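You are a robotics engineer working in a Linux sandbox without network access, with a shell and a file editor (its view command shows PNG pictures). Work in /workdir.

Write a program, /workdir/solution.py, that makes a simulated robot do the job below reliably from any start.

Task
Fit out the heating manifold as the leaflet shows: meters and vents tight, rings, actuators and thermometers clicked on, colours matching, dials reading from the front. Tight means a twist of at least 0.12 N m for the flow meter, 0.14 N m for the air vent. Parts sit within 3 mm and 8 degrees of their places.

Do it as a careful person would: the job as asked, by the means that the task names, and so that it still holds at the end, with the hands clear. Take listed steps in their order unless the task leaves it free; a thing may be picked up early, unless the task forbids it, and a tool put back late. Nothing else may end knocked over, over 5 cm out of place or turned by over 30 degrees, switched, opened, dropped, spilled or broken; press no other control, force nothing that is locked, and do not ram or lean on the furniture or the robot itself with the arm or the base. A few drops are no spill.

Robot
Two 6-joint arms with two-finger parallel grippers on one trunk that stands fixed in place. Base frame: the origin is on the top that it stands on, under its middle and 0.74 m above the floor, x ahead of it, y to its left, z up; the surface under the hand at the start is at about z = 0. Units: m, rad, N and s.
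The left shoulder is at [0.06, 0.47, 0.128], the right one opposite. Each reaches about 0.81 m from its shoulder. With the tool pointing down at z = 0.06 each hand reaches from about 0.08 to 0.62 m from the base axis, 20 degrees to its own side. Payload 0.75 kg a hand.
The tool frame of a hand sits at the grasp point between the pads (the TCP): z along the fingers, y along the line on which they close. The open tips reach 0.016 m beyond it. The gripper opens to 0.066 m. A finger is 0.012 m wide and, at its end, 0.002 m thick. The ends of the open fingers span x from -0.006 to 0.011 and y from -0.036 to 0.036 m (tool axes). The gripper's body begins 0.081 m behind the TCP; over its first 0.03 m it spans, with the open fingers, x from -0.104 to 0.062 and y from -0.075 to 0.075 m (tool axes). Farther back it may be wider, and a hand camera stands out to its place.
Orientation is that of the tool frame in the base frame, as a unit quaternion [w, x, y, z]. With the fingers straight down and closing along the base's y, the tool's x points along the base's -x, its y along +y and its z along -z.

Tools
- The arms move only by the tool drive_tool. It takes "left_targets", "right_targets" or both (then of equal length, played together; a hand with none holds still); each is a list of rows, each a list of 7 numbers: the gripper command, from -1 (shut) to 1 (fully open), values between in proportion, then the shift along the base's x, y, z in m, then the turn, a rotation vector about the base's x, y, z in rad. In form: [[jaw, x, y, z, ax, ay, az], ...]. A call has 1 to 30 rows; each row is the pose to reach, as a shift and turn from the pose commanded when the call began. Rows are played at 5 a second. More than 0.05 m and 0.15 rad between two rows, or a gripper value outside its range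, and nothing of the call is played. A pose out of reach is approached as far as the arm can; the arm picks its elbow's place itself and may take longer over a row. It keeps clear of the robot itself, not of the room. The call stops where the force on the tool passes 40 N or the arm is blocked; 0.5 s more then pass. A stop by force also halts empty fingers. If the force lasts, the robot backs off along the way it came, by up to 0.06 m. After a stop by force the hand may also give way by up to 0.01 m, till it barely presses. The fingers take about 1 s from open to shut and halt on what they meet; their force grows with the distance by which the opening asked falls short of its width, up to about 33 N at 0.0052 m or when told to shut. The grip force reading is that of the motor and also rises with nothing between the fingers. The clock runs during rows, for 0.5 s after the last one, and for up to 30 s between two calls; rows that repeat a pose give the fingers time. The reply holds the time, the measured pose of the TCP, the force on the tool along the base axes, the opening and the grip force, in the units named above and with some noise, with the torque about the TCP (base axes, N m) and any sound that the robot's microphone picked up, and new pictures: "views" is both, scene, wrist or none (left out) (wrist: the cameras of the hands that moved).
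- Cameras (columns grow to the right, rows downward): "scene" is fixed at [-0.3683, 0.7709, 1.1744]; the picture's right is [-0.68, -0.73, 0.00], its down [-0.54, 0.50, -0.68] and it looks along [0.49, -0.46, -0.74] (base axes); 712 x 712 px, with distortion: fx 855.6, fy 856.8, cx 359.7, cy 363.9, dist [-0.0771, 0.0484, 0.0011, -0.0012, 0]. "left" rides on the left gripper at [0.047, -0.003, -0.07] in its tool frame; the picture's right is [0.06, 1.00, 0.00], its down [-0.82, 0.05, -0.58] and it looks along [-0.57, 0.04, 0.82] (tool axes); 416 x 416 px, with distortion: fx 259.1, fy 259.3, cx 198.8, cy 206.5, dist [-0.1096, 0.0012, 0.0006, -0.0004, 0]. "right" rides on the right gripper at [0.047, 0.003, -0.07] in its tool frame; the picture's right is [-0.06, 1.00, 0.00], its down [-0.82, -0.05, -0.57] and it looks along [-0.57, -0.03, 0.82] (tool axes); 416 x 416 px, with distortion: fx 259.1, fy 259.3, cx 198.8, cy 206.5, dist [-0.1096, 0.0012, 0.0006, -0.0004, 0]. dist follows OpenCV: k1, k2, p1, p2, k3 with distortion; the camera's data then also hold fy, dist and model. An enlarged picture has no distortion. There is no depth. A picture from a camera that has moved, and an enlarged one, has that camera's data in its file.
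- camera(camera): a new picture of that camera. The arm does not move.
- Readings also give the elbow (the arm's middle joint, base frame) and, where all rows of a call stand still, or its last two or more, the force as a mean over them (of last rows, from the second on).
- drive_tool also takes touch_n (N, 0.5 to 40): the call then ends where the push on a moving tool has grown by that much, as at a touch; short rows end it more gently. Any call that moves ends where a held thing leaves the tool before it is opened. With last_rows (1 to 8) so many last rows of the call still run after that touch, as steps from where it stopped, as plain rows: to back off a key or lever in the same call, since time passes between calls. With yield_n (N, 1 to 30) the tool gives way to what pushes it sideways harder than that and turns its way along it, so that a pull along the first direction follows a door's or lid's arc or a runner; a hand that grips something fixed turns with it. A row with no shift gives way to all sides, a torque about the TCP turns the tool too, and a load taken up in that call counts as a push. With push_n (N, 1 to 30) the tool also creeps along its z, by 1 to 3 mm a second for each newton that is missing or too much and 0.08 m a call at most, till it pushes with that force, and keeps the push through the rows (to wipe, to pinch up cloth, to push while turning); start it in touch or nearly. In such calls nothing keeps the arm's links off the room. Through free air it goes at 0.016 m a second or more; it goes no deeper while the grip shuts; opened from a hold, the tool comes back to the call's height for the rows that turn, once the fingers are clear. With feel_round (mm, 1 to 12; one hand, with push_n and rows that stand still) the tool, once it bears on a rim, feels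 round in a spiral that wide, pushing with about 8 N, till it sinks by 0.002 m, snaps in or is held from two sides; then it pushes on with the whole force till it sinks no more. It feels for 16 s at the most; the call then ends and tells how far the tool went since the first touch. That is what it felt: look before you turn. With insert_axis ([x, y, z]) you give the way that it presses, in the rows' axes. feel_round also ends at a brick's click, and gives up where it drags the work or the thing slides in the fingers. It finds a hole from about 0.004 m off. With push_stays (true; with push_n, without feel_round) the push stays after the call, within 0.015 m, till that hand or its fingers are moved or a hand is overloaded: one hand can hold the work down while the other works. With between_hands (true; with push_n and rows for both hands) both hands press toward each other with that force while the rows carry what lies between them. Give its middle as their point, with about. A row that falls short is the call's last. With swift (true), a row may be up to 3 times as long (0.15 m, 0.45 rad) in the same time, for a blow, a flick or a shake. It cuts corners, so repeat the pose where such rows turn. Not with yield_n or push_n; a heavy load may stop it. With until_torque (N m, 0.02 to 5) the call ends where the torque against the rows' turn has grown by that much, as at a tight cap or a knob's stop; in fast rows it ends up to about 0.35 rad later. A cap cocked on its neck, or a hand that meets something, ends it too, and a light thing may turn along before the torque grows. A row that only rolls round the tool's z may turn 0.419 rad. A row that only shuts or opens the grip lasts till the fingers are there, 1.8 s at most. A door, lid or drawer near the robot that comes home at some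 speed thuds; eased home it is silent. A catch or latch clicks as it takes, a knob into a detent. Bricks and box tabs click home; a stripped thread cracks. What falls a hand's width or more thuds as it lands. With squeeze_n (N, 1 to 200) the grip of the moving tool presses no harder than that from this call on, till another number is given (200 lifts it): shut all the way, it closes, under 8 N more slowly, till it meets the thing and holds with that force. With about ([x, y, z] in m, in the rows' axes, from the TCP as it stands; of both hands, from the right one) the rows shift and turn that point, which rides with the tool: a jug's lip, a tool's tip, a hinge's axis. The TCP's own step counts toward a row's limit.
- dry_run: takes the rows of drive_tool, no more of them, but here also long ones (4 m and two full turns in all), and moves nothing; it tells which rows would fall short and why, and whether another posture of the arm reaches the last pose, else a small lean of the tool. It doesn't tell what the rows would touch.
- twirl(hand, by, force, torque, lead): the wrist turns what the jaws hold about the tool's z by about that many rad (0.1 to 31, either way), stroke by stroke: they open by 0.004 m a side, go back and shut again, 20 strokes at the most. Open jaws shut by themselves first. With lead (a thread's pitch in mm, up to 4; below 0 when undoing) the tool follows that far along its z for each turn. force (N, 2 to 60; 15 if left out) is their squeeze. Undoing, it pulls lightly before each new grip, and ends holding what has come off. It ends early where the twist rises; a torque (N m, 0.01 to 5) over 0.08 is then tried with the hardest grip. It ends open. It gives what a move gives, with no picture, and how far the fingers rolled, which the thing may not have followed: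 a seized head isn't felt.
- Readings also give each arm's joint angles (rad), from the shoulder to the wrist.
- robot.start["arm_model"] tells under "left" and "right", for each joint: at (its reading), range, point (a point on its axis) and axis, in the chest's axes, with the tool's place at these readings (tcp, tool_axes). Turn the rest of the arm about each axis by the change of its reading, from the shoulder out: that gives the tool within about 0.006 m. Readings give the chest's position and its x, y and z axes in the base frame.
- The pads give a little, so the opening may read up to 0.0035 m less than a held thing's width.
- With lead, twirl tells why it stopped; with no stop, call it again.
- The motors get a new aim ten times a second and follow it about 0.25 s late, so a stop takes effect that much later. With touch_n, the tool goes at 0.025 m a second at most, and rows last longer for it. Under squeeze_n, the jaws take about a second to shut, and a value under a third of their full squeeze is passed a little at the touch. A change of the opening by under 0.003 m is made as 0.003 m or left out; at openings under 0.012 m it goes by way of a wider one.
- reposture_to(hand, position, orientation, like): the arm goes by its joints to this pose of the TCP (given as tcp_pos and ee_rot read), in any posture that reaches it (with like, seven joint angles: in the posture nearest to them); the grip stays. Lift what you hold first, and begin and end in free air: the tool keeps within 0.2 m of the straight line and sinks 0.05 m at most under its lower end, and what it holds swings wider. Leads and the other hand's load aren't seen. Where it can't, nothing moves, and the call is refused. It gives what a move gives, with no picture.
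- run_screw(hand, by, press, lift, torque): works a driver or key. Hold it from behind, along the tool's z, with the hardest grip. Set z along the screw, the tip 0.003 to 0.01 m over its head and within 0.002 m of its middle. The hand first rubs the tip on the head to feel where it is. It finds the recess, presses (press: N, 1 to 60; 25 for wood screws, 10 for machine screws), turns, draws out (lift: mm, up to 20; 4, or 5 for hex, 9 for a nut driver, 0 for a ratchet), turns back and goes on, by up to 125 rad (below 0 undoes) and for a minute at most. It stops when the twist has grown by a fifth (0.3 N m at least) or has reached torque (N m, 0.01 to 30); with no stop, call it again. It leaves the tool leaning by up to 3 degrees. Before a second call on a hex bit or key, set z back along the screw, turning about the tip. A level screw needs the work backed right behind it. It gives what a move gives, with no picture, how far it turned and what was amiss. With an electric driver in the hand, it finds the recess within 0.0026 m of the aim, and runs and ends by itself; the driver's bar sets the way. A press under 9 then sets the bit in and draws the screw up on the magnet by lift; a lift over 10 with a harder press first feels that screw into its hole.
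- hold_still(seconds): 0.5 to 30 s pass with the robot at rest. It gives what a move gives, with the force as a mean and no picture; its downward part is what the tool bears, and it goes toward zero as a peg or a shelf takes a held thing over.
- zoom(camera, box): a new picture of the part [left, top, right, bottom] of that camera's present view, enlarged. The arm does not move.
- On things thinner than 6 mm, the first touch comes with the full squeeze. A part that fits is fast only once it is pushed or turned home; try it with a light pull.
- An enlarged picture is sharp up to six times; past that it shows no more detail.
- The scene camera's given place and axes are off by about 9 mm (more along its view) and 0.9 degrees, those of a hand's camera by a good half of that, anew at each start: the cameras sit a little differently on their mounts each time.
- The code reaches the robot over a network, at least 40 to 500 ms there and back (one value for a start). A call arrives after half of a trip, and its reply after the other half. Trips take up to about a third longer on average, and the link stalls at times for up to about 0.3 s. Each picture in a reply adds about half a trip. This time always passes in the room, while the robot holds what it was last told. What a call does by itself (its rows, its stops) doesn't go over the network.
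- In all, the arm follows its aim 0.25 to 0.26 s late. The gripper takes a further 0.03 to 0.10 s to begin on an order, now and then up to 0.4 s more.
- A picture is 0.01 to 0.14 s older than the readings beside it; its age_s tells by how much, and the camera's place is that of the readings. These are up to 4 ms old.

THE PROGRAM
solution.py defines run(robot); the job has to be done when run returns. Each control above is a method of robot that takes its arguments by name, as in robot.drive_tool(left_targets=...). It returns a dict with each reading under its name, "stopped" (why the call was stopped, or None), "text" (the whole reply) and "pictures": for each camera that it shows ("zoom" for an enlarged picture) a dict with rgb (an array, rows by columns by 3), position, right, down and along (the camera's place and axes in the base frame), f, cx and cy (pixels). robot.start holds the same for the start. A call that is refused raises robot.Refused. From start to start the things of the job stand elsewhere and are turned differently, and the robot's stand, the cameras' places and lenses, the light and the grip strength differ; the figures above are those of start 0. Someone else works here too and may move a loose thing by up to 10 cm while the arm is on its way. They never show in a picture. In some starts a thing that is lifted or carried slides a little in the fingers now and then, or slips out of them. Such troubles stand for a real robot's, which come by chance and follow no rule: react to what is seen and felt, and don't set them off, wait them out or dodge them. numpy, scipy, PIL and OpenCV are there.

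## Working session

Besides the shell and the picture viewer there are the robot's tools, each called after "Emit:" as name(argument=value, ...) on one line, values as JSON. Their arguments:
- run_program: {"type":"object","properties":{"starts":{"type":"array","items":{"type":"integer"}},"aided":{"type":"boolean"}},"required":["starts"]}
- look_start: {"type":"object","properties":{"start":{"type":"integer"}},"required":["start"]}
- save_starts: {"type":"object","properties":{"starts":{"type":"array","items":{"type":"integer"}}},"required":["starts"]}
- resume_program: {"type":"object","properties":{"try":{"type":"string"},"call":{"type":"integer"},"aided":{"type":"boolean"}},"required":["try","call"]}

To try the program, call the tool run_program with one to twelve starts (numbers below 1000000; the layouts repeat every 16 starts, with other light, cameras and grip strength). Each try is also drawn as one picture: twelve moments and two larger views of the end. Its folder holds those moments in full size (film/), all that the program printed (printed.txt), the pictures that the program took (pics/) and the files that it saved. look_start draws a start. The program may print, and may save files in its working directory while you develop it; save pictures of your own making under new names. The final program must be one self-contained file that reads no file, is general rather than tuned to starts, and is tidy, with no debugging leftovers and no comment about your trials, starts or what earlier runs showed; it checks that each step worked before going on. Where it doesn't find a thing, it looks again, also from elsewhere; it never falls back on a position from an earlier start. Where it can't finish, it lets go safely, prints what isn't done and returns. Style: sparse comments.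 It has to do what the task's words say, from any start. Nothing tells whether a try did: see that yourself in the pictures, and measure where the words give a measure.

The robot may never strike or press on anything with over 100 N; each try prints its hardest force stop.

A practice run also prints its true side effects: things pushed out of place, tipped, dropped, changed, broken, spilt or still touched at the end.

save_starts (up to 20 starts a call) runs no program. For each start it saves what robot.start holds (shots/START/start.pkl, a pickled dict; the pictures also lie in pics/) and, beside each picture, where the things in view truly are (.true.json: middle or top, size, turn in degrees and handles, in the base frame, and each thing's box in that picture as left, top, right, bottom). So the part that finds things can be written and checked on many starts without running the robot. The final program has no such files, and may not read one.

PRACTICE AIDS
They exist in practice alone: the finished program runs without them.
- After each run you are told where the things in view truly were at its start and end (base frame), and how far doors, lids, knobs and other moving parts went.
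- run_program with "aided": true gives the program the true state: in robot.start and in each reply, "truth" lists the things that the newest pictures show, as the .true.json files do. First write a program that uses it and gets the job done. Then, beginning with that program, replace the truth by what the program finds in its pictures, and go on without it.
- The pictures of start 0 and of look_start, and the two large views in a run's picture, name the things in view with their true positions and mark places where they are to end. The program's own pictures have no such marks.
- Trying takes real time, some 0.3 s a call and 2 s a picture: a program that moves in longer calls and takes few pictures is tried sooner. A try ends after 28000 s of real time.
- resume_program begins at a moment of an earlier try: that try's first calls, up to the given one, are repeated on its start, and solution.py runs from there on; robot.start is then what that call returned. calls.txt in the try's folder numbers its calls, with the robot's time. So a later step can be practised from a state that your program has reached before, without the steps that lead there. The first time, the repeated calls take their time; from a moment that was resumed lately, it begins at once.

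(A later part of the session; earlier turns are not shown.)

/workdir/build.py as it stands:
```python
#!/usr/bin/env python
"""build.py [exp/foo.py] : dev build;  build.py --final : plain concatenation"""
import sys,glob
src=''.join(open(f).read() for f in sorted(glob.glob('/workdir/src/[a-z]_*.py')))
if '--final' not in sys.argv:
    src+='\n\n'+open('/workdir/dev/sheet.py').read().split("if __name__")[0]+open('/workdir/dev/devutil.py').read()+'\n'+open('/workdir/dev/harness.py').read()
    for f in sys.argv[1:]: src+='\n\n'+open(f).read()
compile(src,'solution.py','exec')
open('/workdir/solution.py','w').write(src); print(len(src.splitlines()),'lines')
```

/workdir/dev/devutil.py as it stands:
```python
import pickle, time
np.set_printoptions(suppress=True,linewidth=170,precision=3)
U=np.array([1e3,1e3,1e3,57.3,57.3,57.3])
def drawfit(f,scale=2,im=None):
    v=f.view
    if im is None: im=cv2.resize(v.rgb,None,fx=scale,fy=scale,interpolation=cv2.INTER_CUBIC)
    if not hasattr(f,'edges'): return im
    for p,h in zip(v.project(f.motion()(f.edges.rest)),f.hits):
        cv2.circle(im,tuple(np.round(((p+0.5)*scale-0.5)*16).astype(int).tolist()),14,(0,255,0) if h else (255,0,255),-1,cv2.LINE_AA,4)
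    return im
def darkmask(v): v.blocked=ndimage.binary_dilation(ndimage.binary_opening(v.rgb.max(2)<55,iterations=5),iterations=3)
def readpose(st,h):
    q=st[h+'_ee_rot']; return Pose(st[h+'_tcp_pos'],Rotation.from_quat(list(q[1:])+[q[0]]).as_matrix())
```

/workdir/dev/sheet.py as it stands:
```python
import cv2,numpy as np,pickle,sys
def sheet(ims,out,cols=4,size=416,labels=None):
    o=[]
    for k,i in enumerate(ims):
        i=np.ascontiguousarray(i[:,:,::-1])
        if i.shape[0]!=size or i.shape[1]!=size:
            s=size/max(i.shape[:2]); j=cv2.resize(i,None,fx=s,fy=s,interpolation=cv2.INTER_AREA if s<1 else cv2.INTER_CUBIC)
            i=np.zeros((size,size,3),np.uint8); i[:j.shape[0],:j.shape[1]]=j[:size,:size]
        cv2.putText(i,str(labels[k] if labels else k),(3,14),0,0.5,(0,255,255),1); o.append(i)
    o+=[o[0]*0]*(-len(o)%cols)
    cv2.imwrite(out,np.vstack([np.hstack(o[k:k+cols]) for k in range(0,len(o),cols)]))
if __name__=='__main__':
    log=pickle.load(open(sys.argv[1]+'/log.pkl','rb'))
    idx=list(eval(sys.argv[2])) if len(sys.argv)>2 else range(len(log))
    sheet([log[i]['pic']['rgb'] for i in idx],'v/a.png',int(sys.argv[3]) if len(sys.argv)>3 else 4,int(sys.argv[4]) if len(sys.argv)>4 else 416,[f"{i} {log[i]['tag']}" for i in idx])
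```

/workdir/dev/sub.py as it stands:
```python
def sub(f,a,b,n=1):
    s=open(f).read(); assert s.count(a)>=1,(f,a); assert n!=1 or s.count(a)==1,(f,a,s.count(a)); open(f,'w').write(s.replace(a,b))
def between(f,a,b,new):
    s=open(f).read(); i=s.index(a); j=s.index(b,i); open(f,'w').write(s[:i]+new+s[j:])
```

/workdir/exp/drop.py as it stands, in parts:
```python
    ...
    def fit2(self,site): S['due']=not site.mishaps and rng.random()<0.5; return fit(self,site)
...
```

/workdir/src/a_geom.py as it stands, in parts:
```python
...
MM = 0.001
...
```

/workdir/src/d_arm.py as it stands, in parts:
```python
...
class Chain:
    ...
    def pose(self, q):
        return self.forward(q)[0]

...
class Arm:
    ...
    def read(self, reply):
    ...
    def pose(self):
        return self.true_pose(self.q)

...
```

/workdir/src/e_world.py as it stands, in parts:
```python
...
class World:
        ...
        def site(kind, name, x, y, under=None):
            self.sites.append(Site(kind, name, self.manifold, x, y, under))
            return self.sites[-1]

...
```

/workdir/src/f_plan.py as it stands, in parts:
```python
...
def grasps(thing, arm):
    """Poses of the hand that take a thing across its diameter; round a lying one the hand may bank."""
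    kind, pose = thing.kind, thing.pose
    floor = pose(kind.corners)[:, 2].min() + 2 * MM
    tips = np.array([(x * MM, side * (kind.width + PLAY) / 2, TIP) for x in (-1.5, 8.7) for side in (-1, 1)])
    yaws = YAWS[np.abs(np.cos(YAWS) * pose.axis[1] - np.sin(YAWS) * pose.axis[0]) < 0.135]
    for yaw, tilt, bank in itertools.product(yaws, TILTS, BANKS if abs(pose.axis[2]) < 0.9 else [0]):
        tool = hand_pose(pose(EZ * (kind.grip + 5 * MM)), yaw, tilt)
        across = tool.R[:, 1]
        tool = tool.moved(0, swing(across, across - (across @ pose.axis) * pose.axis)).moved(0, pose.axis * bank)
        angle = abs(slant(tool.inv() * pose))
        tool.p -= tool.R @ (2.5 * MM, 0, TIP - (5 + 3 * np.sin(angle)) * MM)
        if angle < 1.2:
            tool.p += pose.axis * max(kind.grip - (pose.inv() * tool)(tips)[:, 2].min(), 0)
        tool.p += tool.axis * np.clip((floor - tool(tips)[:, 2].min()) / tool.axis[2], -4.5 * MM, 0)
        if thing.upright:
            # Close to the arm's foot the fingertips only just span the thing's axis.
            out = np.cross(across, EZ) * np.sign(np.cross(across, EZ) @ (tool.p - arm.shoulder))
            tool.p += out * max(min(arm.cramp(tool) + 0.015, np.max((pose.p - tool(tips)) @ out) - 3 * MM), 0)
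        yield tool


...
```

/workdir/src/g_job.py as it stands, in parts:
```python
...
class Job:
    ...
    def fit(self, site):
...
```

```bash
cd /workdir; python - <<'E'
exec(open('/workdir/dev/sub.py').read())
sub('/workdir/src/f_plan.py','''    floor = pose(kind.corners)[:, 2].min() + 2 * MM
''','''    floor = max(pose(kind.corners)[:, 2].min(), -0.7 * MM) + 2 * MM
''')
E
cat exp/drop.py; cat dev/dr.py; sed -n 1,145p src/c_models.py
```

```text
def drops(job):
    rng=np.random.default_rng(int(job.arms[0].reading.p[0]*1e6)); S={'due':False}
    fit,travel,play=Job.fit,Job.travel,Arm.play
    def fit2(self,site): S['due']=not site.mishaps and rng.random()<0.5; return fit(self,site)
    def travel2(self,arm,goal,opening=None):
        S['cut']=bool(arm.held and S['due'])
        try: return travel(self,arm,goal,opening)
        finally: S['cut']=False
    def play2(self,aims,jaw=None,bearing=False):
        if not (S.get('cut') and self.held): return play(self,aims,jaw,bearing)
        S['cut']=S['due']=False
        k=max(2,int(len(aims)*rng.uniform(0,1)**1.5*0.9)); play(self,aims[:k])
        log('DROP',tdesc(Thing(self.held.kind,self.pose*self.hold)),k,len(aims))
        self.grip(self.width+0.012); self.grip(0); raise Mishap('test drop')
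    Job.fit,Job.travel,Arm.play=fit2,travel2,play2
    job.run()
def run(robot): devrun(robot,drops)
import sys,glob,re
for f in sorted(glob.glob(f'/workdir/runs/{sys.argv[1]}*/log.txt')):
    L=open(f).read().split('\n')
    for i,l in enumerate(L):
        if 'DROP' not in l and not ('STOPPED' in l and 'left the tool' in l and len(sys.argv)>2): continue
        m=re.search(r'DROP (.*?)@(\[.*?\])',l); kind=m[1] if m else ''; found=''; ms=[]; n=0
        for x in L[i+1:]:
            if not found and ('found '+kind) in x: found=re.sub(r'\s+',' ',x.split('@')[1].split('view')[0])
            if 'PRINT' in x and 'test drop' not in x: ms.append(re.sub(r'.*after: ','',x)[:28])
            n+='choose' in x
            if re.search(r'\] (done|NOT DONE)',x): break
        print(f.split('/')[-2][9:],l.split()[0][1:],kind,m and re.sub(r'\s+',' ',m[2]),'->',found or 'NEVER FOUND',n,'ok' if '] done' in x else 'FAIL',{k:ms.count(k) for k in ms} or '')


# ---------------------------------------------------------------- the things (sizes in mm)

ROW = 42.5
STATIONS = (82.5, 27.5, -27.5, -82.5)
WELL_Y, VENT_Y = 140, -138
PITCH = 2 * MM
ROOMS = ("yellow", "green", "orange", "purple")


def manifold_solids(rooms=ROOMS):
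    """Origin on the table between the bars; x towards the supply bar, y towards the ball valves."""
    solids = [box("plate", -97.5, 77.5, -179.8, 210.2, 0, 4)]
    for y, colour in zip(STATIONS, rooms):
        solids += [
            box(colour, -94.3, -76.6, y - 22.9, y + 22.9, 4, 4.2),
            Lathe("brass", [(12.1, 58), (12.1, 69.3), (11.3, 70.1), (0, 70.1)], (ROW, y)),
            prism("brass", polygon(16.3, 6, (-ROW, y)), 58, 61),
            Lathe("brass", [(12.9, 61), (12.9, 72.3), (11.4, 73.8), (5, 73.8), (5, 78), (1.5, 79),
                            (1.5, 84), (0, 84)], (-ROW, y))]
        solids += [prism("brass", polygon(10.2, 6, (x, y)), 8.5, 25) for x in (-ROW, ROW)]
    for x, colour in ((-ROW, "blue"), (ROW, "red")):
        section = [(x + a * u, 41.5 + b * v) for a in (-1, 1) for b in (-1, 1)
                   for u, v in ((17.5, 14.5), (15.5, 16.5))]
        solids += [
            prism("steel", section, -159, 164, False, (0, 2, 1)),
            Lathe("brass", [(11.4, 58), (11.4, 69.2), (10.6, 70), (0, 70)], (x, VENT_Y)),
            Lathe("brass", [(8.6, 58), (8.6, 81.8), (8, 82.4), (0, 82.4)], (x, WELL_Y)),
            box(colour, x - 19.3, x + 19.3, 181.6, 192.9, 65.5, 70.9),
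            prism("brass", polygon(14.2, 6, (x, 42.3)), -167.7, -159, order=(0, 2, 1)),
            prism("brass", polygon(14.6, 8, (x, 42.3)), 164, 204.8, order=(0, 2, 1))]
        solids += [box("black", x - 19.3, x + 19.3, y - 7, y + 7, 4, 25) for y in (-111.2, 113)]
    return solids


TRAY = [box("tray", -55, 55, -105, 105, 0, 28)]
TRAY_TOP = 28 * MM
SLOTS = [np.array([x, 53 * (k - 1.5), 0]) * MM for x in (-30, 30) for k in range(4)]
EASEL = [prism("plate", [(0, 2), (3, 1), (151, 257), (148, 258)], -213, 213, order=(0, 2, 1)),
         box("plate", 0, 192, -213, 213, 0, 2)]
EASEL_BULK = [prism("black", [(-3, 0), (148, 260), (195, 0)], -215, 215, False, (0, 2, 1))]
TRUNK = [prism("black", polygon(56, 12), 0, 90, False), prism("black", polygon(30, 8), 90, 900, False)]
ARM_BASE = [prism("black", polygon(108, 8, phase=np.pi / 8), 0, 14, False),
            prism("black", polygon(68, 12), 14, 175, False)]


class Kind:
    """A sort of part, upright on its origin.

    grip is the height of the fingertips and width their distance. Its marks are the stuffs by which it is
    spotted, with their heights. stem is how deep it stands in the tray, and tilts are the ways in which
    it can rest on the table. rim, entered and seat are the heights of its origin on the manifold where it
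    meets its place, where it stops sliding in, and where it ends. A push fit is pressed with the fingers
    at the distance press.
    """

    def __init__(self, name, solids, count, marks, tilts, height, grip, width, rim, entered, seat, stem=0, press=0):
        self.name, self.solids, self.count, self.tilts = name, solids, count, np.radians(tilts)
        self.marks = [(STUFF.index(stuff), z * MM) for stuff, z in marks.items()]
        self.height, self.grip, self.width = height * MM, grip * MM, width * MM
        self.rim, self.entered, self.seat = rim * MM, entered * MM, seat * MM
        self.stem, self.press = stem * MM, press * MM
        self.threaded, self.dial = bool(stem and not press), bool(stem and press)
        self.corners = np.concatenate([solid.corners for solid in solids])
        self.radius = np.hypot(self.height, self.width) / 2
        self.side = self.tilts[self.tilts > 0][0]
        self.top = self.corners[np.hypot(*self.corners[:, :2].T) > self.press / 2, 2].max()

    def resting(self, R, level=0.0):
        """The height of its origin when it rests on a level, turned that way."""
        return level - (self.corners @ R[2]).min()


def hoop(outer, inner, bore, radius, low, high):
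    return [Lathe(outer, [(bore, low), (radius, low), (radius, high), (bore, high)]),
            Lathe(inner, [(bore, high), (bore, low)])]


METER = Kind("flow meter", [
    Lathe("bronze", [(0, 0), (7.5, 0), (7.5, 10)]),
    Lathe("black", [(7.5, 10), (12.3, 10), (12.3, 23.8), (7.05, 23.8)]),
    Lathe("glass", [(7.05, 23.8), (7.05, 62), (5, 64), (0, 64)])],
    4, {"black": 19}, (0, 94), height=64, grip=14, width=25, rim=70, entered=66, seat=60, stem=10)
VENT = Kind("air vent", [
    Lathe("bronze", [(0, 0), (7, 0), (7, 10), (11.3, 10), (11.3, 15.4), (13.6, 15.9), (13.9, 49.5), (13.3, 50.5),
                     (4.1, 50.5)]),
    Lathe("black", [(4.1, 50.5), (4.1, 58), (0, 58)])],
    2, {"bronze": 36}, (0, 90), height=58, grip=30, width=28, rim=70, entered=64, seat=60, stem=10)
COLLAR = Kind("lock collar", hoop("red", "wine", 7.8, 12.2, 0.7, 11.5),
              4, {"red": 8}, (0, 90), height=12, grip=3, width=25, rim=124, entered=84, seat=84)
RING = Kind("adapter ring", hoop("grey", "black", 13.7, 17.6, 0.7, 11),
            4, {"grey": 9}, (0, 90), height=12, grip=3, width=35, rim=74, entered=64, seat=62, press=29)
ACTUATORS = {colour: Kind(colour + " actuator", [
    Lathe("white", [(7, 8), (18.5, 8), (18.5, 0), (21, 0), (21, 42)]), Lathe("grey", [(7, 8), (0, 8)]),
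    Lathe(colour, [(21, 42), (21, 46.6), (17.5, 50), (8, 50)]), Lathe("white", [(8, 50), (8, 51.6), (0, 51.6)])],
    1, {colour: 47, "white": 14}, (0, 90, 180), height=52, grip=28, width=42, rim=74, entered=68, seat=66, press=24)
    for colour in ROOMS}
THERMOMETERS = {colour: Kind(colour + " thermometer", [
    Lathe("steel", [(0, 0), (3, 0), (3, 21)]), Lathe("dial", [(17.3, 33.8), (0, 33.8)]),
    Lathe(colour, [(3, 21), (19.4, 21), (19.4, 32.8), (18.4, 33.8), (17.3, 33.8)])],
    1, {colour: 28}, (52, 90, 180), height=34, grip=24, width=39, rim=82.4, entered=74, seat=61.4, stem=21, press=32)
    for colour in ("red", "blue")}
KINDS = [METER, VENT, COLLAR, RING, *ACTUATORS.values(), *THERMOMETERS.values()]


def dial_print():
    """The print on a dial at ten pixels to the mm, with the top of its scale up."""
    def at(radius, degrees):
        return np.round(180 + 10 * radius * (rot(EZ * np.radians(degrees)) @ -EY)[:2]).astype(int)

    face, font = np.zeros((360, 360), np.uint8), cv2.FONT_HERSHEY_SIMPLEX
    for degrees in range(-120, 121, 15):
        cv2.line(face, at(14.3 if degrees % 60 else 13.2, degrees), at(16.3, degrees), 255, 4)
    for text, degrees, size in [(str(40 + d // 3), d, 1.4) for d in range(-120, 121, 60)] + [("'C", 180, 2.2)]:
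        width, height = cv2.getTextSize(text, font, size, 1)[0]
        cv2.putText(face, text, at(9.5, degrees) + (-width // 2, height // 2), font, size, 255, int(3 * size))
    cv2.line(face, at(0, 0), at(15, -60), 255, 7)
    return cv2.GaussianBlur(face.astype(np.float32), (0, 0), 4)


DIAL_PRINT = dial_print()


def finger_solids(side):
    """One finger in the tool's axes, measured from its tip's inner face."""
    tip = [(8.7, 0, 16.9), (-1.5, 0, 16.8), (-27.4, 7.15, -55), (18.5, 6.4, -36), (18.9, 24.5, -36),
           (-20.6, 24.5, -36)]
    knuckle = [(x, y, z) for y in (5, 34) for x, z in ((19, -35), (27, -42), (31, -54), (31, -75), (-30, -75),
                                                        (-29, -55))]
    return [Hull("black", np.array(tip) * (1, side, 1)), Hull("black", np.array(knuckle) * (1, side, 1), False)]


TIP = 16.5 * MM
FINGERS = {side: finger_solids(side) for side in (-1, 1)}
FINGER_SKIN = np.concatenate([skin(solid, spacing * MM) for solid, spacing in zip(
    FINGERS[1] + [box("black", -4, 10.5, 0, 3, 8, 16.5)], (9, 12, 6))])
PALM_SKIN = np.concatenate([skin(box("black", -104, 62, -75, 75, -86, -81), 13 * MM),
                            skin(box("black", -104, 62, -75, 75, -150, -110), 45 * MM),
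                            skin(box("black", 30, 62, -20, 20, -81, -62), 14 * MM)])


def hand_skin(opening):
    finger = FINGER_SKIN + EY * opening / 2
    return np.r_[finger, finger * (1, -1, 1), PALM_SKIN]
```

```bash
cd /workdir; python - <<'E'
exec(open('/workdir/dev/sub.py').read())
sub('/workdir/exp/drop.py',"    def fit2(self,site): S['due']=not site.mishaps and rng.random()<0.5; return fit(self,site)\n",
"""    def fit2(self,site):
        if site.name in S: return
        S[site.name]=1; S['due']=rng.random()<0.5; return fit(self,site)
""")
E
python build.py exp/drop.py
```

```text
2300 lines
```

Emit:
run_program(starts=[1216,1218,1219,1222,1223,1224,1225,1226,1227,1228,1230,1231], aided=true)

```text
start 1216: the program ran to its end; ended at 9122 s after 4825 calls; force stops 0; side effects: none; picture: runs/039_start1216/film.png
truly, at the start (base frame, m): lock collar middle [0.21, 0.491, 0.006], turned 7.0 degrees; lock collar middle [0.506, 0.5, 0.006], turned 38.0 degrees; lock collar middle [0.073, 0.188, 0.006], turned 140.0 degrees; lock collar middle [0.163, 0.338, 0.006], turned -123.0 degrees; flow meter middle [0.337, 0.561, 0.05], turned -77.0 degrees; yellow actuator middle [0.168, -0.322, 0.021], turned -29.0 degrees; flow meter middle [0.349, 0.509, 0.05], turned -77.0 degrees; valve adapter ring middle [0.177, -0.246, 0.006], turned -111.0 degrees; green actuator middle [0.405, -0.174, 0.026], turned -85.0 degrees; flow meter middle [0.36, 0.457, 0.05], turned -77.0 degrees; valve adapter ring middle [0.328, -0.179, 0.006], turned -124.0 degrees; orange actuator middle [0.446, -0.318, 0.026], turned -118.0 degrees; flow meter middle [0.372, 0.406, 0.05], turned -77.0 degrees; valve adapter ring middle [0.25, -0.255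, 0.006], turned -63.0 degrees; purple actuator middle [0.47, -0.181, 0.026], turned -75.0 degrees; air vent middle [0.278, 0.547, 0.047], turned -77.0 degrees
truly, at the end (base frame, m): lock collar middle [0.354, 0.092, 0.09], turned -169.0 degrees; lock collar middle [0.506, 0.5, 0.006], turned 38.0 degrees; lock collar middle [0.355, -0.017, 0.09], turned -89.0 degrees; lock collar middle [0.355, 0.037, 0.09], turned 153.0 degrees; flow meter middle [0.355, 0.092, 0.092], turned 133.0 degrees; yellow actuator middle [0.27, 0.147, 0.092], turned -161.0 degrees; flow meter middle [0.355, 0.037, 0.092], turned 103.0 degrees; valve adapter ring middle [0.27, 0.037, 0.068], turned -66.0 degrees; green actuator middle [0.27, 0.092, 0.092], turned -175.0 degrees; flow meter middle [0.355, -0.017, 0.092], turned 111.0 degrees; orange actuator middle [0.316, 0.027, 0.025], turned 2.0 degrees; flow meter middle [0.438, 0.32, 0.011], turned -97.0 degrees; valve adapter ring middle [0.326, 0.114, 0.01], turned -153.0 degrees; purple actuator middle [0.47, -0.181, 0.026], turned -75.0 degrees; air vent middle [0.27, -0.073, 0.089], turned -25.0 degrees; red thermometer middle [0.355, 0.205, 0.078], turned -90.0 degrees
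calls 4825 pics 2115 sim 9122s real 8298s cpu 1338s mishaps 44 NOT DONE flow meter for yellow NOT DONE adapter ring for purple NOT DONE orange actuator on its valve

start 1218: the program ran to its end; ended at 6620 s after 3785 calls; force stops 1, the hardest at 40 N; side effects: none; picture: runs/039_start1218/film.png
truly, at the start (base frame, m): lock collar middle [0.263, 0.373, 0.006], turned 156.0 degrees; lock collar middle [0.259, 0.27, 0.006], turned -166.0 degrees; lock collar middle [0.196, 0.245, 0.006], turned -73.0 degrees; lock collar middle [0.189, 0.533, 0.006], turned 108.0 degrees; flow meter middle [0.414, 0.468, 0.05], turned -91.0 degrees; valve adapter ring middle [0.178, -0.217, 0.006], turned -99.0 degrees; yellow actuator middle [0.13, -0.296, 0.026], turned -125.0 degrees; flow meter middle [0.414, 0.415, 0.05], turned -91.0 degrees; valve adapter ring middle [0.276, -0.345, 0.006], turned -88.0 degrees; green actuator middle [0.376, -0.217, 0.021], turned 11.0 degrees; flow meter middle [0.413, 0.362, 0.05], turned -91.0 degrees; valve adapter ring middle [0.269, -0.21, 0.006], turned -80.0 degrees; orange actuator middle [0.372, -0.404, 0.021], turned 59.0 degrees; flow meter middle [0.412, 0.309, 0.05], turned -91.0 degrees; valve adapter ring middle [0.305, -0.275, 0.006], turned -110.0 degrees; purple actuator middle [0.393, -0.29, 0.026], turned -105.0 degrees
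truly, at the end (base frame, m): lock collar middle [0.354, -0.012, 0.09], turned -114.0 degrees; lock collar middle [0.308, 0.159, 0.01], turned -174.0 degrees; lock collar middle [0.356, -0.068, 0.09], turned -104.0 degrees; lock collar middle [0.355, 0.043, 0.09], turned 18.0 degrees; flow meter middle [0.355, 0.043, 0.092], turned 151.0 degrees; valve adapter ring middle [0.27, 0.043, 0.068], turned -159.0 degrees; yellow actuator middle [0.27, 0.098, 0.092], turned 48.0 degrees; flow meter middle [0.355, -0.012, 0.092], turned 111.0 degrees; green actuator middle [0.286, -0.179, 0.021], turned -86.0 degrees; flow meter middle [0.355, 0.098, 0.092], turned -155.0 degrees; orange actuator middle [0.27, -0.012, 0.092], turned -99.0 degrees; flow meter middle [0.355, -0.067, 0.092], turned 64.0 degrees; purple actuator middle [0.27, -0.067, 0.092], turned -75.0 degrees; air vent middle [0.27, -0.123, 0.089], turned 164.0 degrees; red thermometer middle [0.355, 0.155, 0.078], turned -91.0 degrees; air vent middle [0.355, -0.123, 0.089], turned 180.0 degrees
calls 3785 pics 1490 sim 6620s real 6091s cpu 704s mishaps 34 NOT DONE lock collar for yellow NOT DONE green actuator on its valve

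start 1219: the program ran to its end; ended at 4544 s after 2626 calls; force stops 0; side effects: none; picture: runs/039_start1219/film.png
truly, at the start (base frame, m): lock collar middle [0.449, 0.44, 0.006], turned 16.0 degrees; lock collar middle [0.188, 0.312, 0.006], turned -124.0 degrees; lock collar middle [0.364, 0.141, 0.006], turned 166.0 degrees; lock collar middle [0.23, 0.525, 0.006], turned 46.0 degrees; flow meter middle [0.335, 0.449, 0.05], turned -85.0 degrees; valve adapter ring middle [0.082, -0.102, 0.006], turned -140.0 degrees; yellow actuator middle [0.076, -0.321, 0.026], turned -108.0 degrees; flow meter middle [0.34, 0.396, 0.05], turned -85.0 degrees; valve adapter ring middle [0.188, -0.259, 0.006], turned -106.0 degrees; green actuator middle [0.353, -0.227, 0.026], turned -126.0 degrees; flow meter middle [0.345, 0.344, 0.05], turned -85.0 degrees; valve adapter ring middle [0.229, -0.202, 0.006], turned -97.0 degrees; orange actuator middle [0.177, -0.36, 0.026], turned -96.0 degrees; flow meter middle [0.35, 0.291, 0.05], turned -85.0 degrees; valve adapter ring middle [0.155, -0.19, 0.006], turned -119.0 degrees; purple actuator middle [0.372, -0.301, 0.026], turned -75.0 degrees
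truly, at the end (base frame, m): lock collar middle [0.304, -0.012, 0.09], turned -118.0 degrees; lock collar middle [0.305, -0.068, 0.09], turned -45.0 degrees; lock collar middle [0.305, 0.098, 0.09], turned -165.0 degrees; lock collar middle [0.305, 0.043, 0.09], turned -89.0 degrees; flow meter middle [0.305, -0.012, 0.092], turned 143.0 degrees; valve adapter ring middle [0.059, -0.01, 0.018], turned -84.0 degrees; yellow actuator middle [0.22, 0.097, 0.092], turned 88.0 degrees; flow meter middle [0.305, 0.043, 0.092], turned -112.0 degrees; green actuator middle [0.22, 0.043, 0.092], turned 133.0 degrees; flow meter middle [0.305, -0.068, 0.092], turned 111.0 degrees; orange actuator middle [0.22, -0.012, 0.092], turned -80.0 degrees; flow meter middle [0.305, 0.098, 0.092], turned 118.0 degrees; air vent middle [0.22, -0.123, 0.089], turned -9.0 degrees; red thermometer middle [0.305, 0.155, 0.078], turned -90.0 degrees; air vent middle [0.305, -0.123, 0.089], turned -66.0 degrees; blue thermometer middle [0.22, 0.155, 0.078], turned -90.0 degrees
calls 2626 pics 895 sim 4544s real 4469s cpu 512s mishaps 19 NOT DONE adapter ring for purple

start 1222: the program ran to its end; ended at 2286 s after 1460 calls; force stops 0; side effects: wr actuator0 is still touched; picture: runs/039_start1222/film.png
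truly, at the start (base frame, m): lock collar middle [0.413, 0.526, 0.006], turned 43.0 degrees; lock collar middle [0.431, 0.633, 0.006], turned 39.0 degrees; lock collar middle [0.12, 0.589, 0.006], turned -148.0 degrees; lock collar middle [0.164, 0.779, 0.006], turned 89.0 degrees; flow meter middle [0.268, 0.643, 0.05], turned -81.0 degrees; valve adapter ring middle [0.118, 0.016, 0.006], turned -108.0 degrees; yellow actuator middle [0.092, -0.162, 0.026], turned -122.0 degrees; flow meter middle [0.276, 0.59, 0.05], turned -81.0 degrees; valve adapter ring middle [0.171, -0.133, 0.006], turned 26.0 degrees; green actuator middle [0.441, -0.009, 0.026], turned -118.0 degrees; flow meter middle [0.283, 0.538, 0.05], turned -81.0 degrees; valve adapter ring middle [0.195, -0.029, 0.006], turned -93.0 degrees; orange actuator middle [0.199, -0.213, 0.021], turned 81.0 degrees; flow meter middle [0.291, 0.485, 0.05], turned -81.0 degrees; valve adapter ring middle [0.246, -0.085, 0.006], turned -76.0 degrees; purple actuator middle [0.402, -0.107, 0.026], turned -94.0 degrees
truly, at the end (base frame, m): lock collar middle [0.304, 0.133, 0.09], turned -137.0 degrees; lock collar middle [0.304, 0.188, 0.09], turned 69.0 degrees; lock collar middle [0.305, 0.242, 0.09], turned 49.0 degrees; lock collar middle [0.306, 0.297, 0.09], turned -74.0 degrees; flow meter middle [0.305, 0.297, 0.092], turned -104.0 degrees; valve adapter ring middle [0.22, 0.297, 0.068], turned 177.0 degrees; yellow actuator middle [0.093, -0.138, 0.266], turned -129.0 degrees; flow meter middle [0.305, 0.242, 0.092], turned -157.0 degrees; valve adapter ring middle [0.22, 0.132, 0.068], turned -121.0 degrees; green actuator middle [0.441, -0.009, 0.026], turned -118.0 degrees; flow meter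 middle [0.305, 0.188, 0.092], turned 95.0 degrees; valve adapter ring middle [0.22, 0.242, 0.068], turned -64.0 degrees; orange actuator middle [0.199, -0.213, 0.021], turned 81.0 degrees; flow meter middle [0.305, 0.133, 0.092], turned 156.0 degrees; valve adapter ring middle [0.22, 0.188, 0.068], turned -31.0 degrees; purple actuator middle [0.402, -0.107, 0.026], turned -94.0 degrees
calls 1460 pics 202 sim 2286s real 3192s cpu 614s mishaps 98 NOT DONE yellow actuator on its valve NOT DONE green actuator on its valve NOT DONE orange actuator on its valve NOT DONE purple actuator on its valve NOT DONE red thermometer on the supply bar NOT DONE blue thermometer on the return bar

start 1223: the program ran to its end; ended at 8870 s after 4296 calls; force stops 0; side effects: none; picture: runs/039_start1223/film.png
truly, at the start (base frame, m): lock collar middle [0.141, 0.104, 0.006], turned 6.0 degrees; lock collar middle [0.557, 0.39, 0.006], turned 94.0 degrees; lock collar middle [0.52, 0.313, 0.006], turned 45.0 degrees; lock collar middle [0.182, -0.088, 0.006], turned 168.0 degrees; flow meter middle [0.399, 0.386, 0.05], turned -101.0 degrees; valve adapter ring middle [0.204, -0.288, 0.006], turned -122.0 degrees; yellow actuator middle [0.223, -0.454, 0.026], turned -86.0 degrees; flow meter middle [0.389, 0.334, 0.05], turned -101.0 degrees; valve adapter ring middle [0.099, -0.321, 0.006], turned -64.0 degrees; green actuator middle [0.402, -0.285, 0.026], turned -79.0 degrees; flow meter middle [0.379, 0.282, 0.05], turned -101.0 degrees; valve adapter ring middle [0.278, -0.268, 0.006], turned -76.0 degrees; orange actuator middle [0.307, -0.411, 0.026], turned -79.0 degrees; flow meter middle [0.369, 0.23, 0.05], turned -101.0 degrees; valve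 adapter ring middle [0.29, -0.348, 0.006], turned -89.0 degrees; purple actuator middle [0.473, -0.323, 0.026], turned -80.0 degrees
truly, at the end (base frame, m): lock collar middle [0.354, -0.063, 0.09], turned 34.0 degrees; lock collar middle [0.356, -0.008, 0.09], turned -83.0 degrees; lock collar middle [0.355, 0.048, 0.09], turned -67.0 degrees; lock collar middle [0.355, -0.117, 0.09], turned -161.0 degrees; flow meter middle [0.355, -0.007, 0.092], turned -132.0 degrees; yellow actuator middle [0.369, -0.259, 0.021], turned 138.0 degrees; flow meter middle [0.355, 0.048, 0.092], turned -19.0 degrees; valve adapter ring middle [0.27, -0.062, 0.068], turned -145.0 degrees; green actuator middle [0.163, -0.391, 0.021], turned -133.0 degrees; flow meter middle [0.355, -0.062, 0.092], turned 109.0 degrees; valve adapter ring middle [0.27, 0.048, 0.068], turned -3.0 degrees; orange actuator middle [0.27, -0.062, 0.092], turned 93.0 degrees; flow meter middle [0.355, -0.117, 0.092], turned -84.0 degrees; valve adapter ring middle [0.27, -0.007, 0.068], turned 136.0 degrees; purple actuator middle [0.27, -0.117, 0.092], turned -36.0 degrees; air vent middle [0.27, -0.173, 0.089], turned -109.0 degrees
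calls 4296 pics 1684 sim 8870s real 7799s cpu 1045s mishaps 45 NOT DONE yellow actuator on its valve NOT DONE green actuator on its valve

start 1224: the program ran to its end; ended at 3438 s after 2069 calls; force stops 0; side effects: none; picture: runs/039_start1224/film.png
truly, at the start (base frame, m): lock collar middle [0.339, 0.302, 0.006], turned 61.0 degrees; lock collar middle [0.181, 0.197, 0.006], turned 52.0 degrees; lock collar middle [0.439, 0.423, 0.006], turned 6.0 degrees; lock collar middle [0.129, 0.012, 0.006], turned -141.0 degrees; flow meter middle [0.364, 0.548, 0.05], turned -99.0 degrees; valve adapter ring middle [0.189, -0.168, 0.006], turned 174.0 degrees; yellow actuator middle [0.139, -0.326, 0.026], turned -108.0 degrees; flow meter middle [0.356, 0.495, 0.05], turned -99.0 degrees; valve adapter ring middle [0.128, -0.131, 0.006], turned -60.0 degrees; green actuator middle [0.367, -0.16, 0.026], turned -99.0 degrees; flow meter middle [0.347, 0.443, 0.05], turned -99.0 degrees; valve adapter ring middle [0.292, -0.157, 0.006], turned -105.0 degrees; orange actuator middle [0.307, -0.318, 0.026], turned -101.0 degrees; flow meter middle [0.339, 0.39, 0.05], turned -99.0 degrees; valve adapter ring middle [0.24, -0.258, 0.006], turned -106.0 degrees; purple actuator middle [0.383, -0.275, 0.021], turned 177.0 degrees
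truly, at the end (base frame, m): lock collar middle [0.355, 0.093, 0.09], turned 45.0 degrees; lock collar middle [0.355, 0.037, 0.09], turned -136.0 degrees; lock collar middle [0.439, 0.423, 0.006], turned 6.0 degrees; lock collar middle [0.355, -0.018, 0.09], turned -36.0 degrees; flow meter middle [0.355, 0.093, 0.092], turned 126.0 degrees; yellow actuator middle [0.27, 0.147, 0.092], turned -3.0 degrees; flow meter middle [0.355, 0.037, 0.092], turned -161.0 degrees; green actuator middle [0.27, 0.092, 0.092], turned -99.0 degrees; flow meter middle [0.355, -0.018, 0.092], turned 120.0 degrees; orange actuator middle [0.27, 0.038, 0.092], turned 55.0 degrees; flow meter middle [0.429, 0.244, 0.011], turned 40.0 degrees; purple actuator middle [0.27, -0.018, 0.092], turned 75.0 degrees; air vent middle [0.27, -0.073, 0.089], turned 86.0 degrees; red thermometer middle [0.355, 0.205, 0.078], turned -90.0 degrees; air vent middle [0.355, -0.073, 0.089], turned 97.0 degrees; blue thermometer middle [0.27, 0.205, 0.078], turned -90.0 degrees
calls 2069 pics 685 sim 3438s real 3454s cpu 463s mishaps 22 NOT DONE flow meter for yellow

start 1225: the program ran to its end; ended at 6315 s after 3460 calls; force stops 0; side effects: none; picture: runs/039_start1225/film.png
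truly, at the start (base frame, m): lock collar middle [0.027, 0.254, 0.006], turned -130.0 degrees; lock collar middle [0.275, 0.22, 0.006], turned 87.0 degrees; lock collar middle [0.162, 0.147, 0.006], turned 173.0 degrees; lock collar middle [0.202, 0.463, 0.006], turned 153.0 degrees; flow meter middle [0.42, 0.414, 0.05], turned -76.0 degrees; valve adapter ring middle [0.172, -0.259, 0.006], turned -89.0 degrees; yellow actuator middle [0.139, -0.323, 0.026], turned -66.0 degrees; flow meter middle [0.433, 0.363, 0.05], turned -76.0 degrees; valve adapter ring middle [0.236, -0.29, 0.006], turned -116.0 degrees; green actuator middle [0.366, -0.276, 0.026], turned -76.0 degrees; flow meter middle [0.447, 0.311, 0.05], turned -76.0 degrees; valve adapter ring middle [0.303, -0.254, 0.006], turned -92.0 degrees; orange actuator middle [0.299, -0.47, 0.021], turned 61.0 degrees; flow meter middle [0.46, 0.26, 0.05], turned -76.0 degrees; valve adapter ring middle [0.308, -0.349, 0.006], turned -110.0 degrees; purple actuator middle [0.392, -0.394, 0.026], turned -121.0 degrees
truly, at the end (base frame, m): lock collar middle [0.355, -0.007, 0.09], turned -131.0 degrees; lock collar middle [0.355, -0.063, 0.09], turned 161.0 degrees; lock collar middle [0.355, -0.117, 0.09], turned -172.0 degrees; lock collar middle [0.202, 0.463, 0.006], turned 153.0 degrees; flow meter middle [0.355, -0.062, 0.092], turned -143.0 degrees; yellow actuator middle [0.27, 0.048, 0.092], turned -75.0 degrees; flow meter middle [0.497, 0.253, 0.029], turned -66.0 degrees; green actuator middle [0.27, -0.007, 0.092], turned 138.0 degrees; flow meter middle [0.355, -0.117, 0.092], turned -147.0 degrees; orange actuator middle [0.27, -0.062, 0.092], turned -170.0 degrees; flow meter middle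 [0.355, -0.007, 0.092], turned 124.0 degrees; purple actuator middle [0.27, -0.117, 0.092], turned -75.0 degrees; air vent middle [0.355, -0.173, 0.089], turned 156.0 degrees; red thermometer middle [0.355, 0.105, 0.078], turned -90.0 degrees; air vent middle [0.27, -0.173, 0.089], turned 60.0 degrees; blue thermometer middle [0.27, 0.105, 0.078], turned -89.0 degrees
calls 3460 pics 1287 sim 6315s real 6062s cpu 797s mishaps 30 NOT DONE flow meter for yellow

start 1226: the program ran to its end; ended at 4517 s after 2393 calls; force stops 0; side effects: none; picture: runs/039_start1226/film.png
truly, at the start (base frame, m): lock collar middle [0.132, 0.29, 0.006], turned 100.0 degrees; lock collar middle [0.151, 0.08, 0.006], turned 166.0 degrees; lock collar middle [0.239, 0.393, 0.006], turned 17.0 degrees; lock collar middle [0.428, 0.162, 0.006], turned -99.0 degrees; flow meter middle [0.417, 0.499, 0.05], turned -87.0 degrees; valve adapter ring middle [0.143, -0.109, 0.006], turned -58.0 degrees; yellow actuator middle [0.262, -0.39, 0.026], turned -94.0 degrees; flow meter middle [0.42, 0.446, 0.05], turned -87.0 degrees; valve adapter ring middle [0.168, -0.301, 0.006], turned -51.0 degrees; green actuator middle [0.447, -0.21, 0.026], turned -61.0 degrees; flow meter middle [0.422, 0.393, 0.05], turned -87.0 degrees; valve adapter ring middle [0.307, -0.205, 0.006], turned -89.0 degrees; orange actuator middle [0.42, -0.401, 0.026], turned -86.0 degrees; flow meter middle [0.425, 0.34, 0.05], turned -87.0 degrees; valve adapter ring middle [0.298, -0.281, 0.006], turned 94.0 degrees; purple actuator middle [0.426, -0.318, 0.026], turned -89.0 degrees
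truly, at the end (base frame, m): lock collar middle [0.355, 0.043, 0.09], turned 126.0 degrees; lock collar middle [0.355, -0.068, 0.09], turned -135.0 degrees; lock collar middle [0.354, 0.098, 0.09], turned -58.0 degrees; lock collar middle [0.355, -0.013, 0.09], turned -152.0 degrees; flow meter middle [0.355, -0.012, 0.092], turned 137.0 degrees; yellow actuator middle [0.27, 0.098, 0.092], turned -48.0 degrees; flow meter middle [0.355, 0.098, 0.092], turned 131.0 degrees; green actuator middle [0.27, 0.043, 0.092], turned -31.0 degrees; flow meter middle [0.355, -0.067, 0.092], turned 171.0 degrees; orange actuator middle [0.27, -0.012, 0.092], turned -41.0 degrees; flow meter middle [0.355, 0.043, 0.092], turned -123.0 degrees; purple actuator middle [0.27, -0.067, 0.092], turned -59.0 degrees; air vent middle [0.27, -0.123, 0.089], turned -86.0 degrees; red thermometer middle [0.355, 0.155, 0.078], turned -92.0 degrees; air vent middle [0.355, -0.123, 0.089], turned -84.0 degrees; blue thermometer middle [0.27, 0.155, 0.078], turned -91.0 degrees
calls 2393 pics 787 sim 4517s real 4016s cpu 338s mishaps 19

start 1227: the program ran to its end; ended at 7905 s after 3566 calls; force stops 3, the hardest at 43 N; side effects: none; picture: runs/039_start1227/film.png
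truly, at the start (base frame, m): lock collar middle [0.162, 0.255, 0.006], turned 46.0 degrees; lock collar middle [0.604, 0.357, 0.006], turned 56.0 degrees; lock collar middle [0.468, 0.549, 0.006], turned -64.0 degrees; lock collar middle [0.16, -0.06, 0.006], turned 22.0 degrees; flow meter middle [0.376, 0.463, 0.05], turned -100.0 degrees; valve adapter ring middle [0.201, -0.214, 0.006], turned -104.0 degrees; yellow actuator middle [0.137, -0.253, 0.026], turned -80.0 degrees; flow meter middle [0.367, 0.411, 0.05], turned -100.0 degrees; valve adapter ring middle [0.241, -0.305, 0.006], turned -98.0 degrees; green actuator middle [0.425, -0.222, 0.021], turned 137.0 degrees; flow meter middle [0.358, 0.359, 0.05], turned -100.0 degrees; valve adapter ring middle [0.305, -0.208, 0.006], turned -75.0 degrees; orange actuator middle [0.269, -0.396, 0.026], turned -95.0 degrees; flow meter middle [0.349, 0.306, 0.05], turned -100.0 degrees; valve adapter ring middle [0.34, -0.286, 0.006], turned -90.0 degrees; purple actuator middle [0.4, -0.344, 0.026], turned -86.0 degrees
truly, at the end (base frame, m): lock collar middle [0.355, -0.012, 0.09], turned -112.0 degrees; lock collar middle [0.355, 0.043, 0.09], turned -1.0 degrees; lock collar middle [0.355, -0.068, 0.09], turned 37.0 degrees; flow meter middle [0.355, 0.043, 0.092], turned 139.0 degrees; valve adapter ring middle [0.27, 0.097, 0.068], turned -85.0 degrees; yellow actuator middle [0.115, 0.351, 0.021], turned 120.0 degrees; flow meter middle [0.355, -0.012, 0.092], turned 95.0 degrees; green actuator middle [0.27, 0.043, 0.092], turned 173.0 degrees; flow meter middle [0.412, 0.161, 0.011], turned -32.0 degrees; orange actuator middle [0.27, -0.013, 0.092], turned -2.0 degrees; flow meter middle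 [0.355, -0.068, 0.092], turned 95.0 degrees; purple actuator middle [0.27, -0.068, 0.092], turned -57.0 degrees; air vent middle [0.355, -0.123, 0.089], turned -97.0 degrees; red thermometer middle [0.355, 0.155, 0.078], turned -91.0 degrees; air vent middle [0.27, -0.123, 0.089], turned 143.0 degrees; blue thermometer middle [0.27, 0.155, 0.078], turned -91.0 degrees
calls 3566 pics 1383 sim 7905s real 7146s cpu 953s mishaps 37 NOT DONE flow meter for yellow NOT DONE yellow actuator on its valve

start 1228: the program ran to its end; ended at 5424 s after 2772 calls; force stops 0; side effects: none; picture: runs/039_start1228/film.png
truly, at the start (base frame, m): lock collar middle [0.429, 0.314, 0.006], turned 157.0 degrees; lock collar middle [0.436, 0.501, 0.006], turned 114.0 degrees; lock collar middle [0.187, 0.393, 0.006], turned -11.0 degrees; lock collar middle [0.166, 0.275, 0.006], turned 2.0 degrees; flow meter middle [0.32, 0.404, 0.05], turned -83.0 degrees; valve adapter ring middle [0.247, -0.252, 0.006], turned -82.0 degrees; yellow actuator middle [0.23, -0.455, 0.026], turned -115.0 degrees; flow meter middle [0.326, 0.352, 0.05], turned -83.0 degrees; valve adapter ring middle [0.181, -0.357, 0.006], turned 108.0 degrees; green actuator middle [0.404, -0.25, 0.026], turned -76.0 degrees; flow meter middle [0.333, 0.299, 0.05], turned -83.0 degrees; valve adapter ring middle [0.36, -0.319, 0.006], turned -117.0 degrees; orange actuator middle [0.447, -0.329, 0.021], turned -60.0 degrees; flow meter middle [0.339, 0.247, 0.05], turned -83.0 degrees; valve adapter ring middle [0.26, -0.312, 0.006], turned -98.0 degrees; purple actuator middle [0.307, -0.404, 0.026], turned -105.0 degrees
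truly, at the end (base frame, m): lock collar middle [0.354, -0.063, 0.09], turned 171.0 degrees; lock collar middle [0.436, 0.501, 0.006], turned 114.0 degrees; lock collar middle [0.356, -0.008, 0.09], turned -162.0 degrees; lock collar middle [0.354, -0.118, 0.09], turned 27.0 degrees; flow meter middle [0.355, -0.007, 0.092], turned -155.0 degrees; yellow actuator middle [0.27, 0.048, 0.092], turned -160.0 degrees; flow meter middle [0.408, 0.184, 0.011], turned -172.0 degrees; green actuator middle [0.27, -0.007, 0.092], turned -137.0 degrees; flow meter middle [0.355, -0.062, 0.092], turned 97.0 degrees; orange actuator middle [0.27, -0.062, 0.092], turned -159.0 degrees; flow meter middle [0.355, -0.117, 0.092], turned -128.0 degrees; purple actuator middle [0.307, -0.404, 0.026], turned -105.0 degrees; air vent middle [0.27, -0.173, 0.089], turned -90.0 degrees; red thermometer middle [0.355, 0.105, 0.078], turned -90.0 degrees; air vent middle [0.355, -0.173, 0.089], turned -127.0 degrees; blue thermometer middle [0.27, 0.105, 0.078], turned -90.0 degrees
calls 2772 pics 967 sim 5424s real 5190s cpu 723s mishaps 31 NOT DONE flow meter for yellow NOT DONE adapter ring for purple

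start 1230: the program ran to its end; ended at 6387 s after 3430 calls; force stops 0; side effects: none; picture: runs/039_start1230/film.png
truly, at the start (base frame, m): lock collar middle [0.25, 0.434, 0.006], turned 3.0 degrees; lock collar middle [0.136, 0.193, 0.006], turned -180.0 degrees; lock collar middle [0.463, 0.15, 0.006], turned 161.0 degrees; lock collar middle [0.103, 0.343, 0.006], turned -121.0 degrees; flow meter middle [0.489, 0.4, 0.05], turned -95.0 degrees; valve adapter ring middle [0.14, -0.255, 0.006], turned -117.0 degrees; yellow actuator middle [0.161, -0.344, 0.021], turned 145.0 degrees; flow meter middle [0.484, 0.347, 0.05], turned -95.0 degrees; valve adapter ring middle [0.238, -0.328, 0.006], turned -124.0 degrees; green actuator middle [0.382, -0.264, 0.026], turned -76.0 degrees; flow meter middle [0.48, 0.294, 0.05], turned -95.0 degrees; valve adapter ring middle [0.316, -0.287, 0.006], turned -80.0 degrees; orange actuator middle [0.354, -0.466, 0.021], turned -175.0 degrees; flow meter middle [0.475, 0.241, 0.05], turned -95.0 degrees; valve adapter ring middle [0.241, -0.256, 0.006], turned -74.0 degrees; purple actuator middle [0.422, -0.376, 0.026], turned -112.0 degrees
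truly, at the end (base frame, m): lock collar middle [0.355, 0.047, 0.09], turned -87.0 degrees; lock collar middle [0.354, -0.007, 0.09], turned 135.0 degrees; lock collar middle [0.355, -0.118, 0.09], turned -154.0 degrees; lock collar middle [0.355, -0.063, 0.09], turned 89.0 degrees; flow meter middle [0.355, -0.007, 0.092], turned 128.0 degrees; yellow actuator middle [0.27, 0.048, 0.092], turned 24.0 degrees; flow meter middle [0.355, -0.062, 0.092], turned 46.0 degrees; green actuator middle [0.31, -0.086, 0.03], turned 142.0 degrees; flow meter middle [0.355, 0.048, 0.092], turned -49.0 degrees; valve adapter ring middle [0.27, -0.007, 0.068], turned -35.0 degrees; orange actuator middle [0.27, -0.062, 0.092], turned 10.0 degrees; flow meter middle [0.355, -0.117, 0.092], turned -110.0 degrees; purple actuator middle [0.27, -0.117, 0.092], turned -66.0 degrees; air vent middle [0.27, -0.173, 0.089], turned 135.0 degrees; red thermometer middle [0.355, 0.105, 0.078], turned -92.0 degrees; air vent middle [0.355, -0.173, 0.089], turned -117.0 degrees
calls 3430 pics 1212 sim 6386s real 5943s cpu 728s mishaps 27 NOT DONE green actuator on its valve

start 1231: the program ran to its end; ended at 8315 s after 4077 calls; force stops 0; side effects: none; picture: runs/039_start1231/film.png
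truly, at the start (base frame, m): lock collar middle [0.425, 0.602, 0.006], turned 156.0 degrees; lock collar middle [0.488, 0.385, 0.006], turned 40.0 degrees; lock collar middle [0.333, 0.613, 0.006], turned 149.0 degrees; lock collar middle [0.162, 0.155, 0.006], turned -97.0 degrees; flow meter middle [0.389, 0.481, 0.05], turned -126.0 degrees; valve adapter ring middle [0.153, -0.108, 0.006], turned -124.0 degrees; yellow actuator middle [0.127, -0.317, 0.026], turned -86.0 degrees; flow meter middle [0.358, 0.438, 0.05], turned -126.0 degrees; valve adapter ring middle [0.188, -0.221, 0.006], turned -125.0 degrees; green actuator middle [0.368, -0.159, 0.026], turned -94.0 degrees; flow meter middle [0.327, 0.396, 0.05], turned -126.0 degrees; valve adapter ring middle [0.297, -0.168, 0.006], turned -127.0 degrees; orange actuator middle [0.447, -0.329, 0.026], turned -66.0 degrees; flow meter middle [0.296, 0.353, 0.05], turned -126.0 degrees; valve adapter ring middle [0.286, -0.289, 0.006], turned -57.0 degrees; purple actuator middle [0.371, -0.27, 0.026], turned -95.0 degrees
truly, at the end (base frame, m): lock collar middle [0.354, 0.092, 0.09], turned 91.0 degrees; lock collar middle [0.354, 0.038, 0.09], turned 31.0 degrees; lock collar middle [0.333, 0.613, 0.006], turned 149.0 degrees; lock collar middle [0.355, -0.017, 0.09], turned -158.0 degrees; flow meter middle [0.355, 0.092, 0.092], turned -37.0 degrees; yellow actuator middle [0.27, 0.148, 0.092], turned -44.0 degrees; flow meter middle [0.355, 0.038, 0.092], turned 97.0 degrees; green actuator middle [0.27, 0.093, 0.092], turned 9.0 degrees; flow meter middle [0.355, -0.017, 0.092], turned 13.0 degrees; orange actuator middle [0.27, 0.037, 0.092], turned -55.0 degrees; flow meter middle [0.338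, 0.301, 0.011], turned -165.0 degrees; purple actuator middle [0.27, -0.018, 0.092], turned -64.0 degrees; air vent middle [0.355, -0.073, 0.089], turned -124.0 degrees; red thermometer middle [0.339, 0.333, 0.018], turned -101.0 degrees; air vent middle [0.27, -0.073, 0.089], turned -164.0 degrees; blue thermometer middle [0.27, 0.205, 0.078], turned -90.0 degrees
calls 4077 pics 1608 sim 8315s real 7271s cpu 917s mishaps 38 NOT DONE flow meter for yellow NOT DONE red thermometer on the supply bar
```

```bash
cd /workdir; python dev/dr.py 039 > /tmp/dr.txt; grep -c ' ok' /tmp/dr.txt; grep -c FAIL /tmp/dr.txt; cut -c1-230 /tmp/dr.txt | grep -v " [12] ok $"
```

```text
105
7
1216 3227 yellow actuator [ 152.8 -109.4 78.4] -> [219. -70.2 51.6] tilt 180  3 ok 
1216 3372 orange actuator [342.9 1.6 153.1] -> NEVER FOUND 0 FAIL {'no orange actuator can be ta': 11}
1218 2453 green actuator [ 292.2 -262.6 130.6] -> [ 307.8 -202.7 21. ] tilt 90  0 FAIL {'no green actuator can be tak': 11}
1218 3604 orange actuator [ 380.5 -427.4 78.8] -> [ 501.5 -474. 51.7] tilt 180  4 ok 
1218 3742 blue thermometer [346.4 277.4 150.3] -> [352. 280.5 7.1] tilt 0  3 ok {'the blue thermometer is not ': 1}
1222 1019 adapter ring [202.7 201.9 152.8] -> [202.7 203.5 64.2] tilt 0  0 ok 
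1223 459 flow meter [485.2 309.5 93.8] -> [520.1 305.5 13.8] tilt 94  3 ok 
1223 752 air vent [139.7 20.4 75.1] -> [120.3 -7.4 13.9] tilt 90  3 ok 
1223 2008 yellow actuator [ 242.8 -299.3 110. ] -> [ 381. -233.2 20.8] tilt 90  0 FAIL {'no yellow actuator can be ta': 11}
1223 3070 green actuator [ 318.1 -300.1 112.9] -> [ 146.6 -360.4 21. ] tilt 90  0 FAIL {'no green actuator can be tak': 11}
1223 4160 red thermometer [355.4 169.4 108.7] -> [399.5 230. 2.4] tilt 52  3 ok {'the red thermometer is not w': 1, 'no red thermometer can be ta': 1}
1225 394 flow meter [ 377.5 -282.3 129.6] -> [ 385.6 -286.2 14. ] tilt 94  3 ok 
1225 2380 air vent [ 82.7 -91.5 76.8] -> [111.8 -82.3 13.8] tilt 90  5 ok 
1225 2806 adapter ring [ 244.4 -117.4 148.7] -> [ 243.9 -115.6 64.2] tilt 0  0 ok {'no adapter ring can be taken': 1}
1225 2877 green actuator [ 340. -273.3 124. ] -> [ 282.1 -475.1 21.2] tilt 90  3 ok {'the green actuator is not wh': 1}
1225 3030 blue thermometer [333.4 192.7 151.2] -> [339. 224.8 2.5] tilt 52  2 ok {'no blue thermometer can be t': 3}
1226 1347 red thermometer [371.8 203.4 108. ] -> [384. 233.4 2.4] tilt 52  4 ok {'no red thermometer can be ta': 7}
1227 2213 adapter ring [ 301.5 -239.8 93.6] -> [ 343.5 -238.8 -0.7] tilt 0  1 ok {'the adapter ring for purple ': 1}
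1227 2276 yellow actuator [270.6 67.6 108.2] -> [148.5 369.1 21. ] tilt 90  0 FAIL {'no yellow actuator can be ta': 11}
1230 1845 yellow actuator [ 130.5 -356.5 84.9] -> [ 215.2 -435.5 51.9] tilt 180  7 ok {'stopped in row 7 (left hand)': 1}
1230 2013 green actuator [ 326.6 -129.8 149.7] -> NEVER FOUND 0 FAIL {'no green actuator can be tak': 11}
1231 305 flow meter [408.7 416.1 110.6] -> [318.6 276. 13.9] tilt 94  2 ok {'no flow meter can be taken': 1}
1231 1907 air vent [315.6 365.6 119.7] -> [599.2 491.9 13.9] tilt 90  3 ok 
1231 2598 red thermometer [349.6 301.8 109.4] -> NEVER FOUND 0 FAIL {'no red thermometer can be ta': 11}
```

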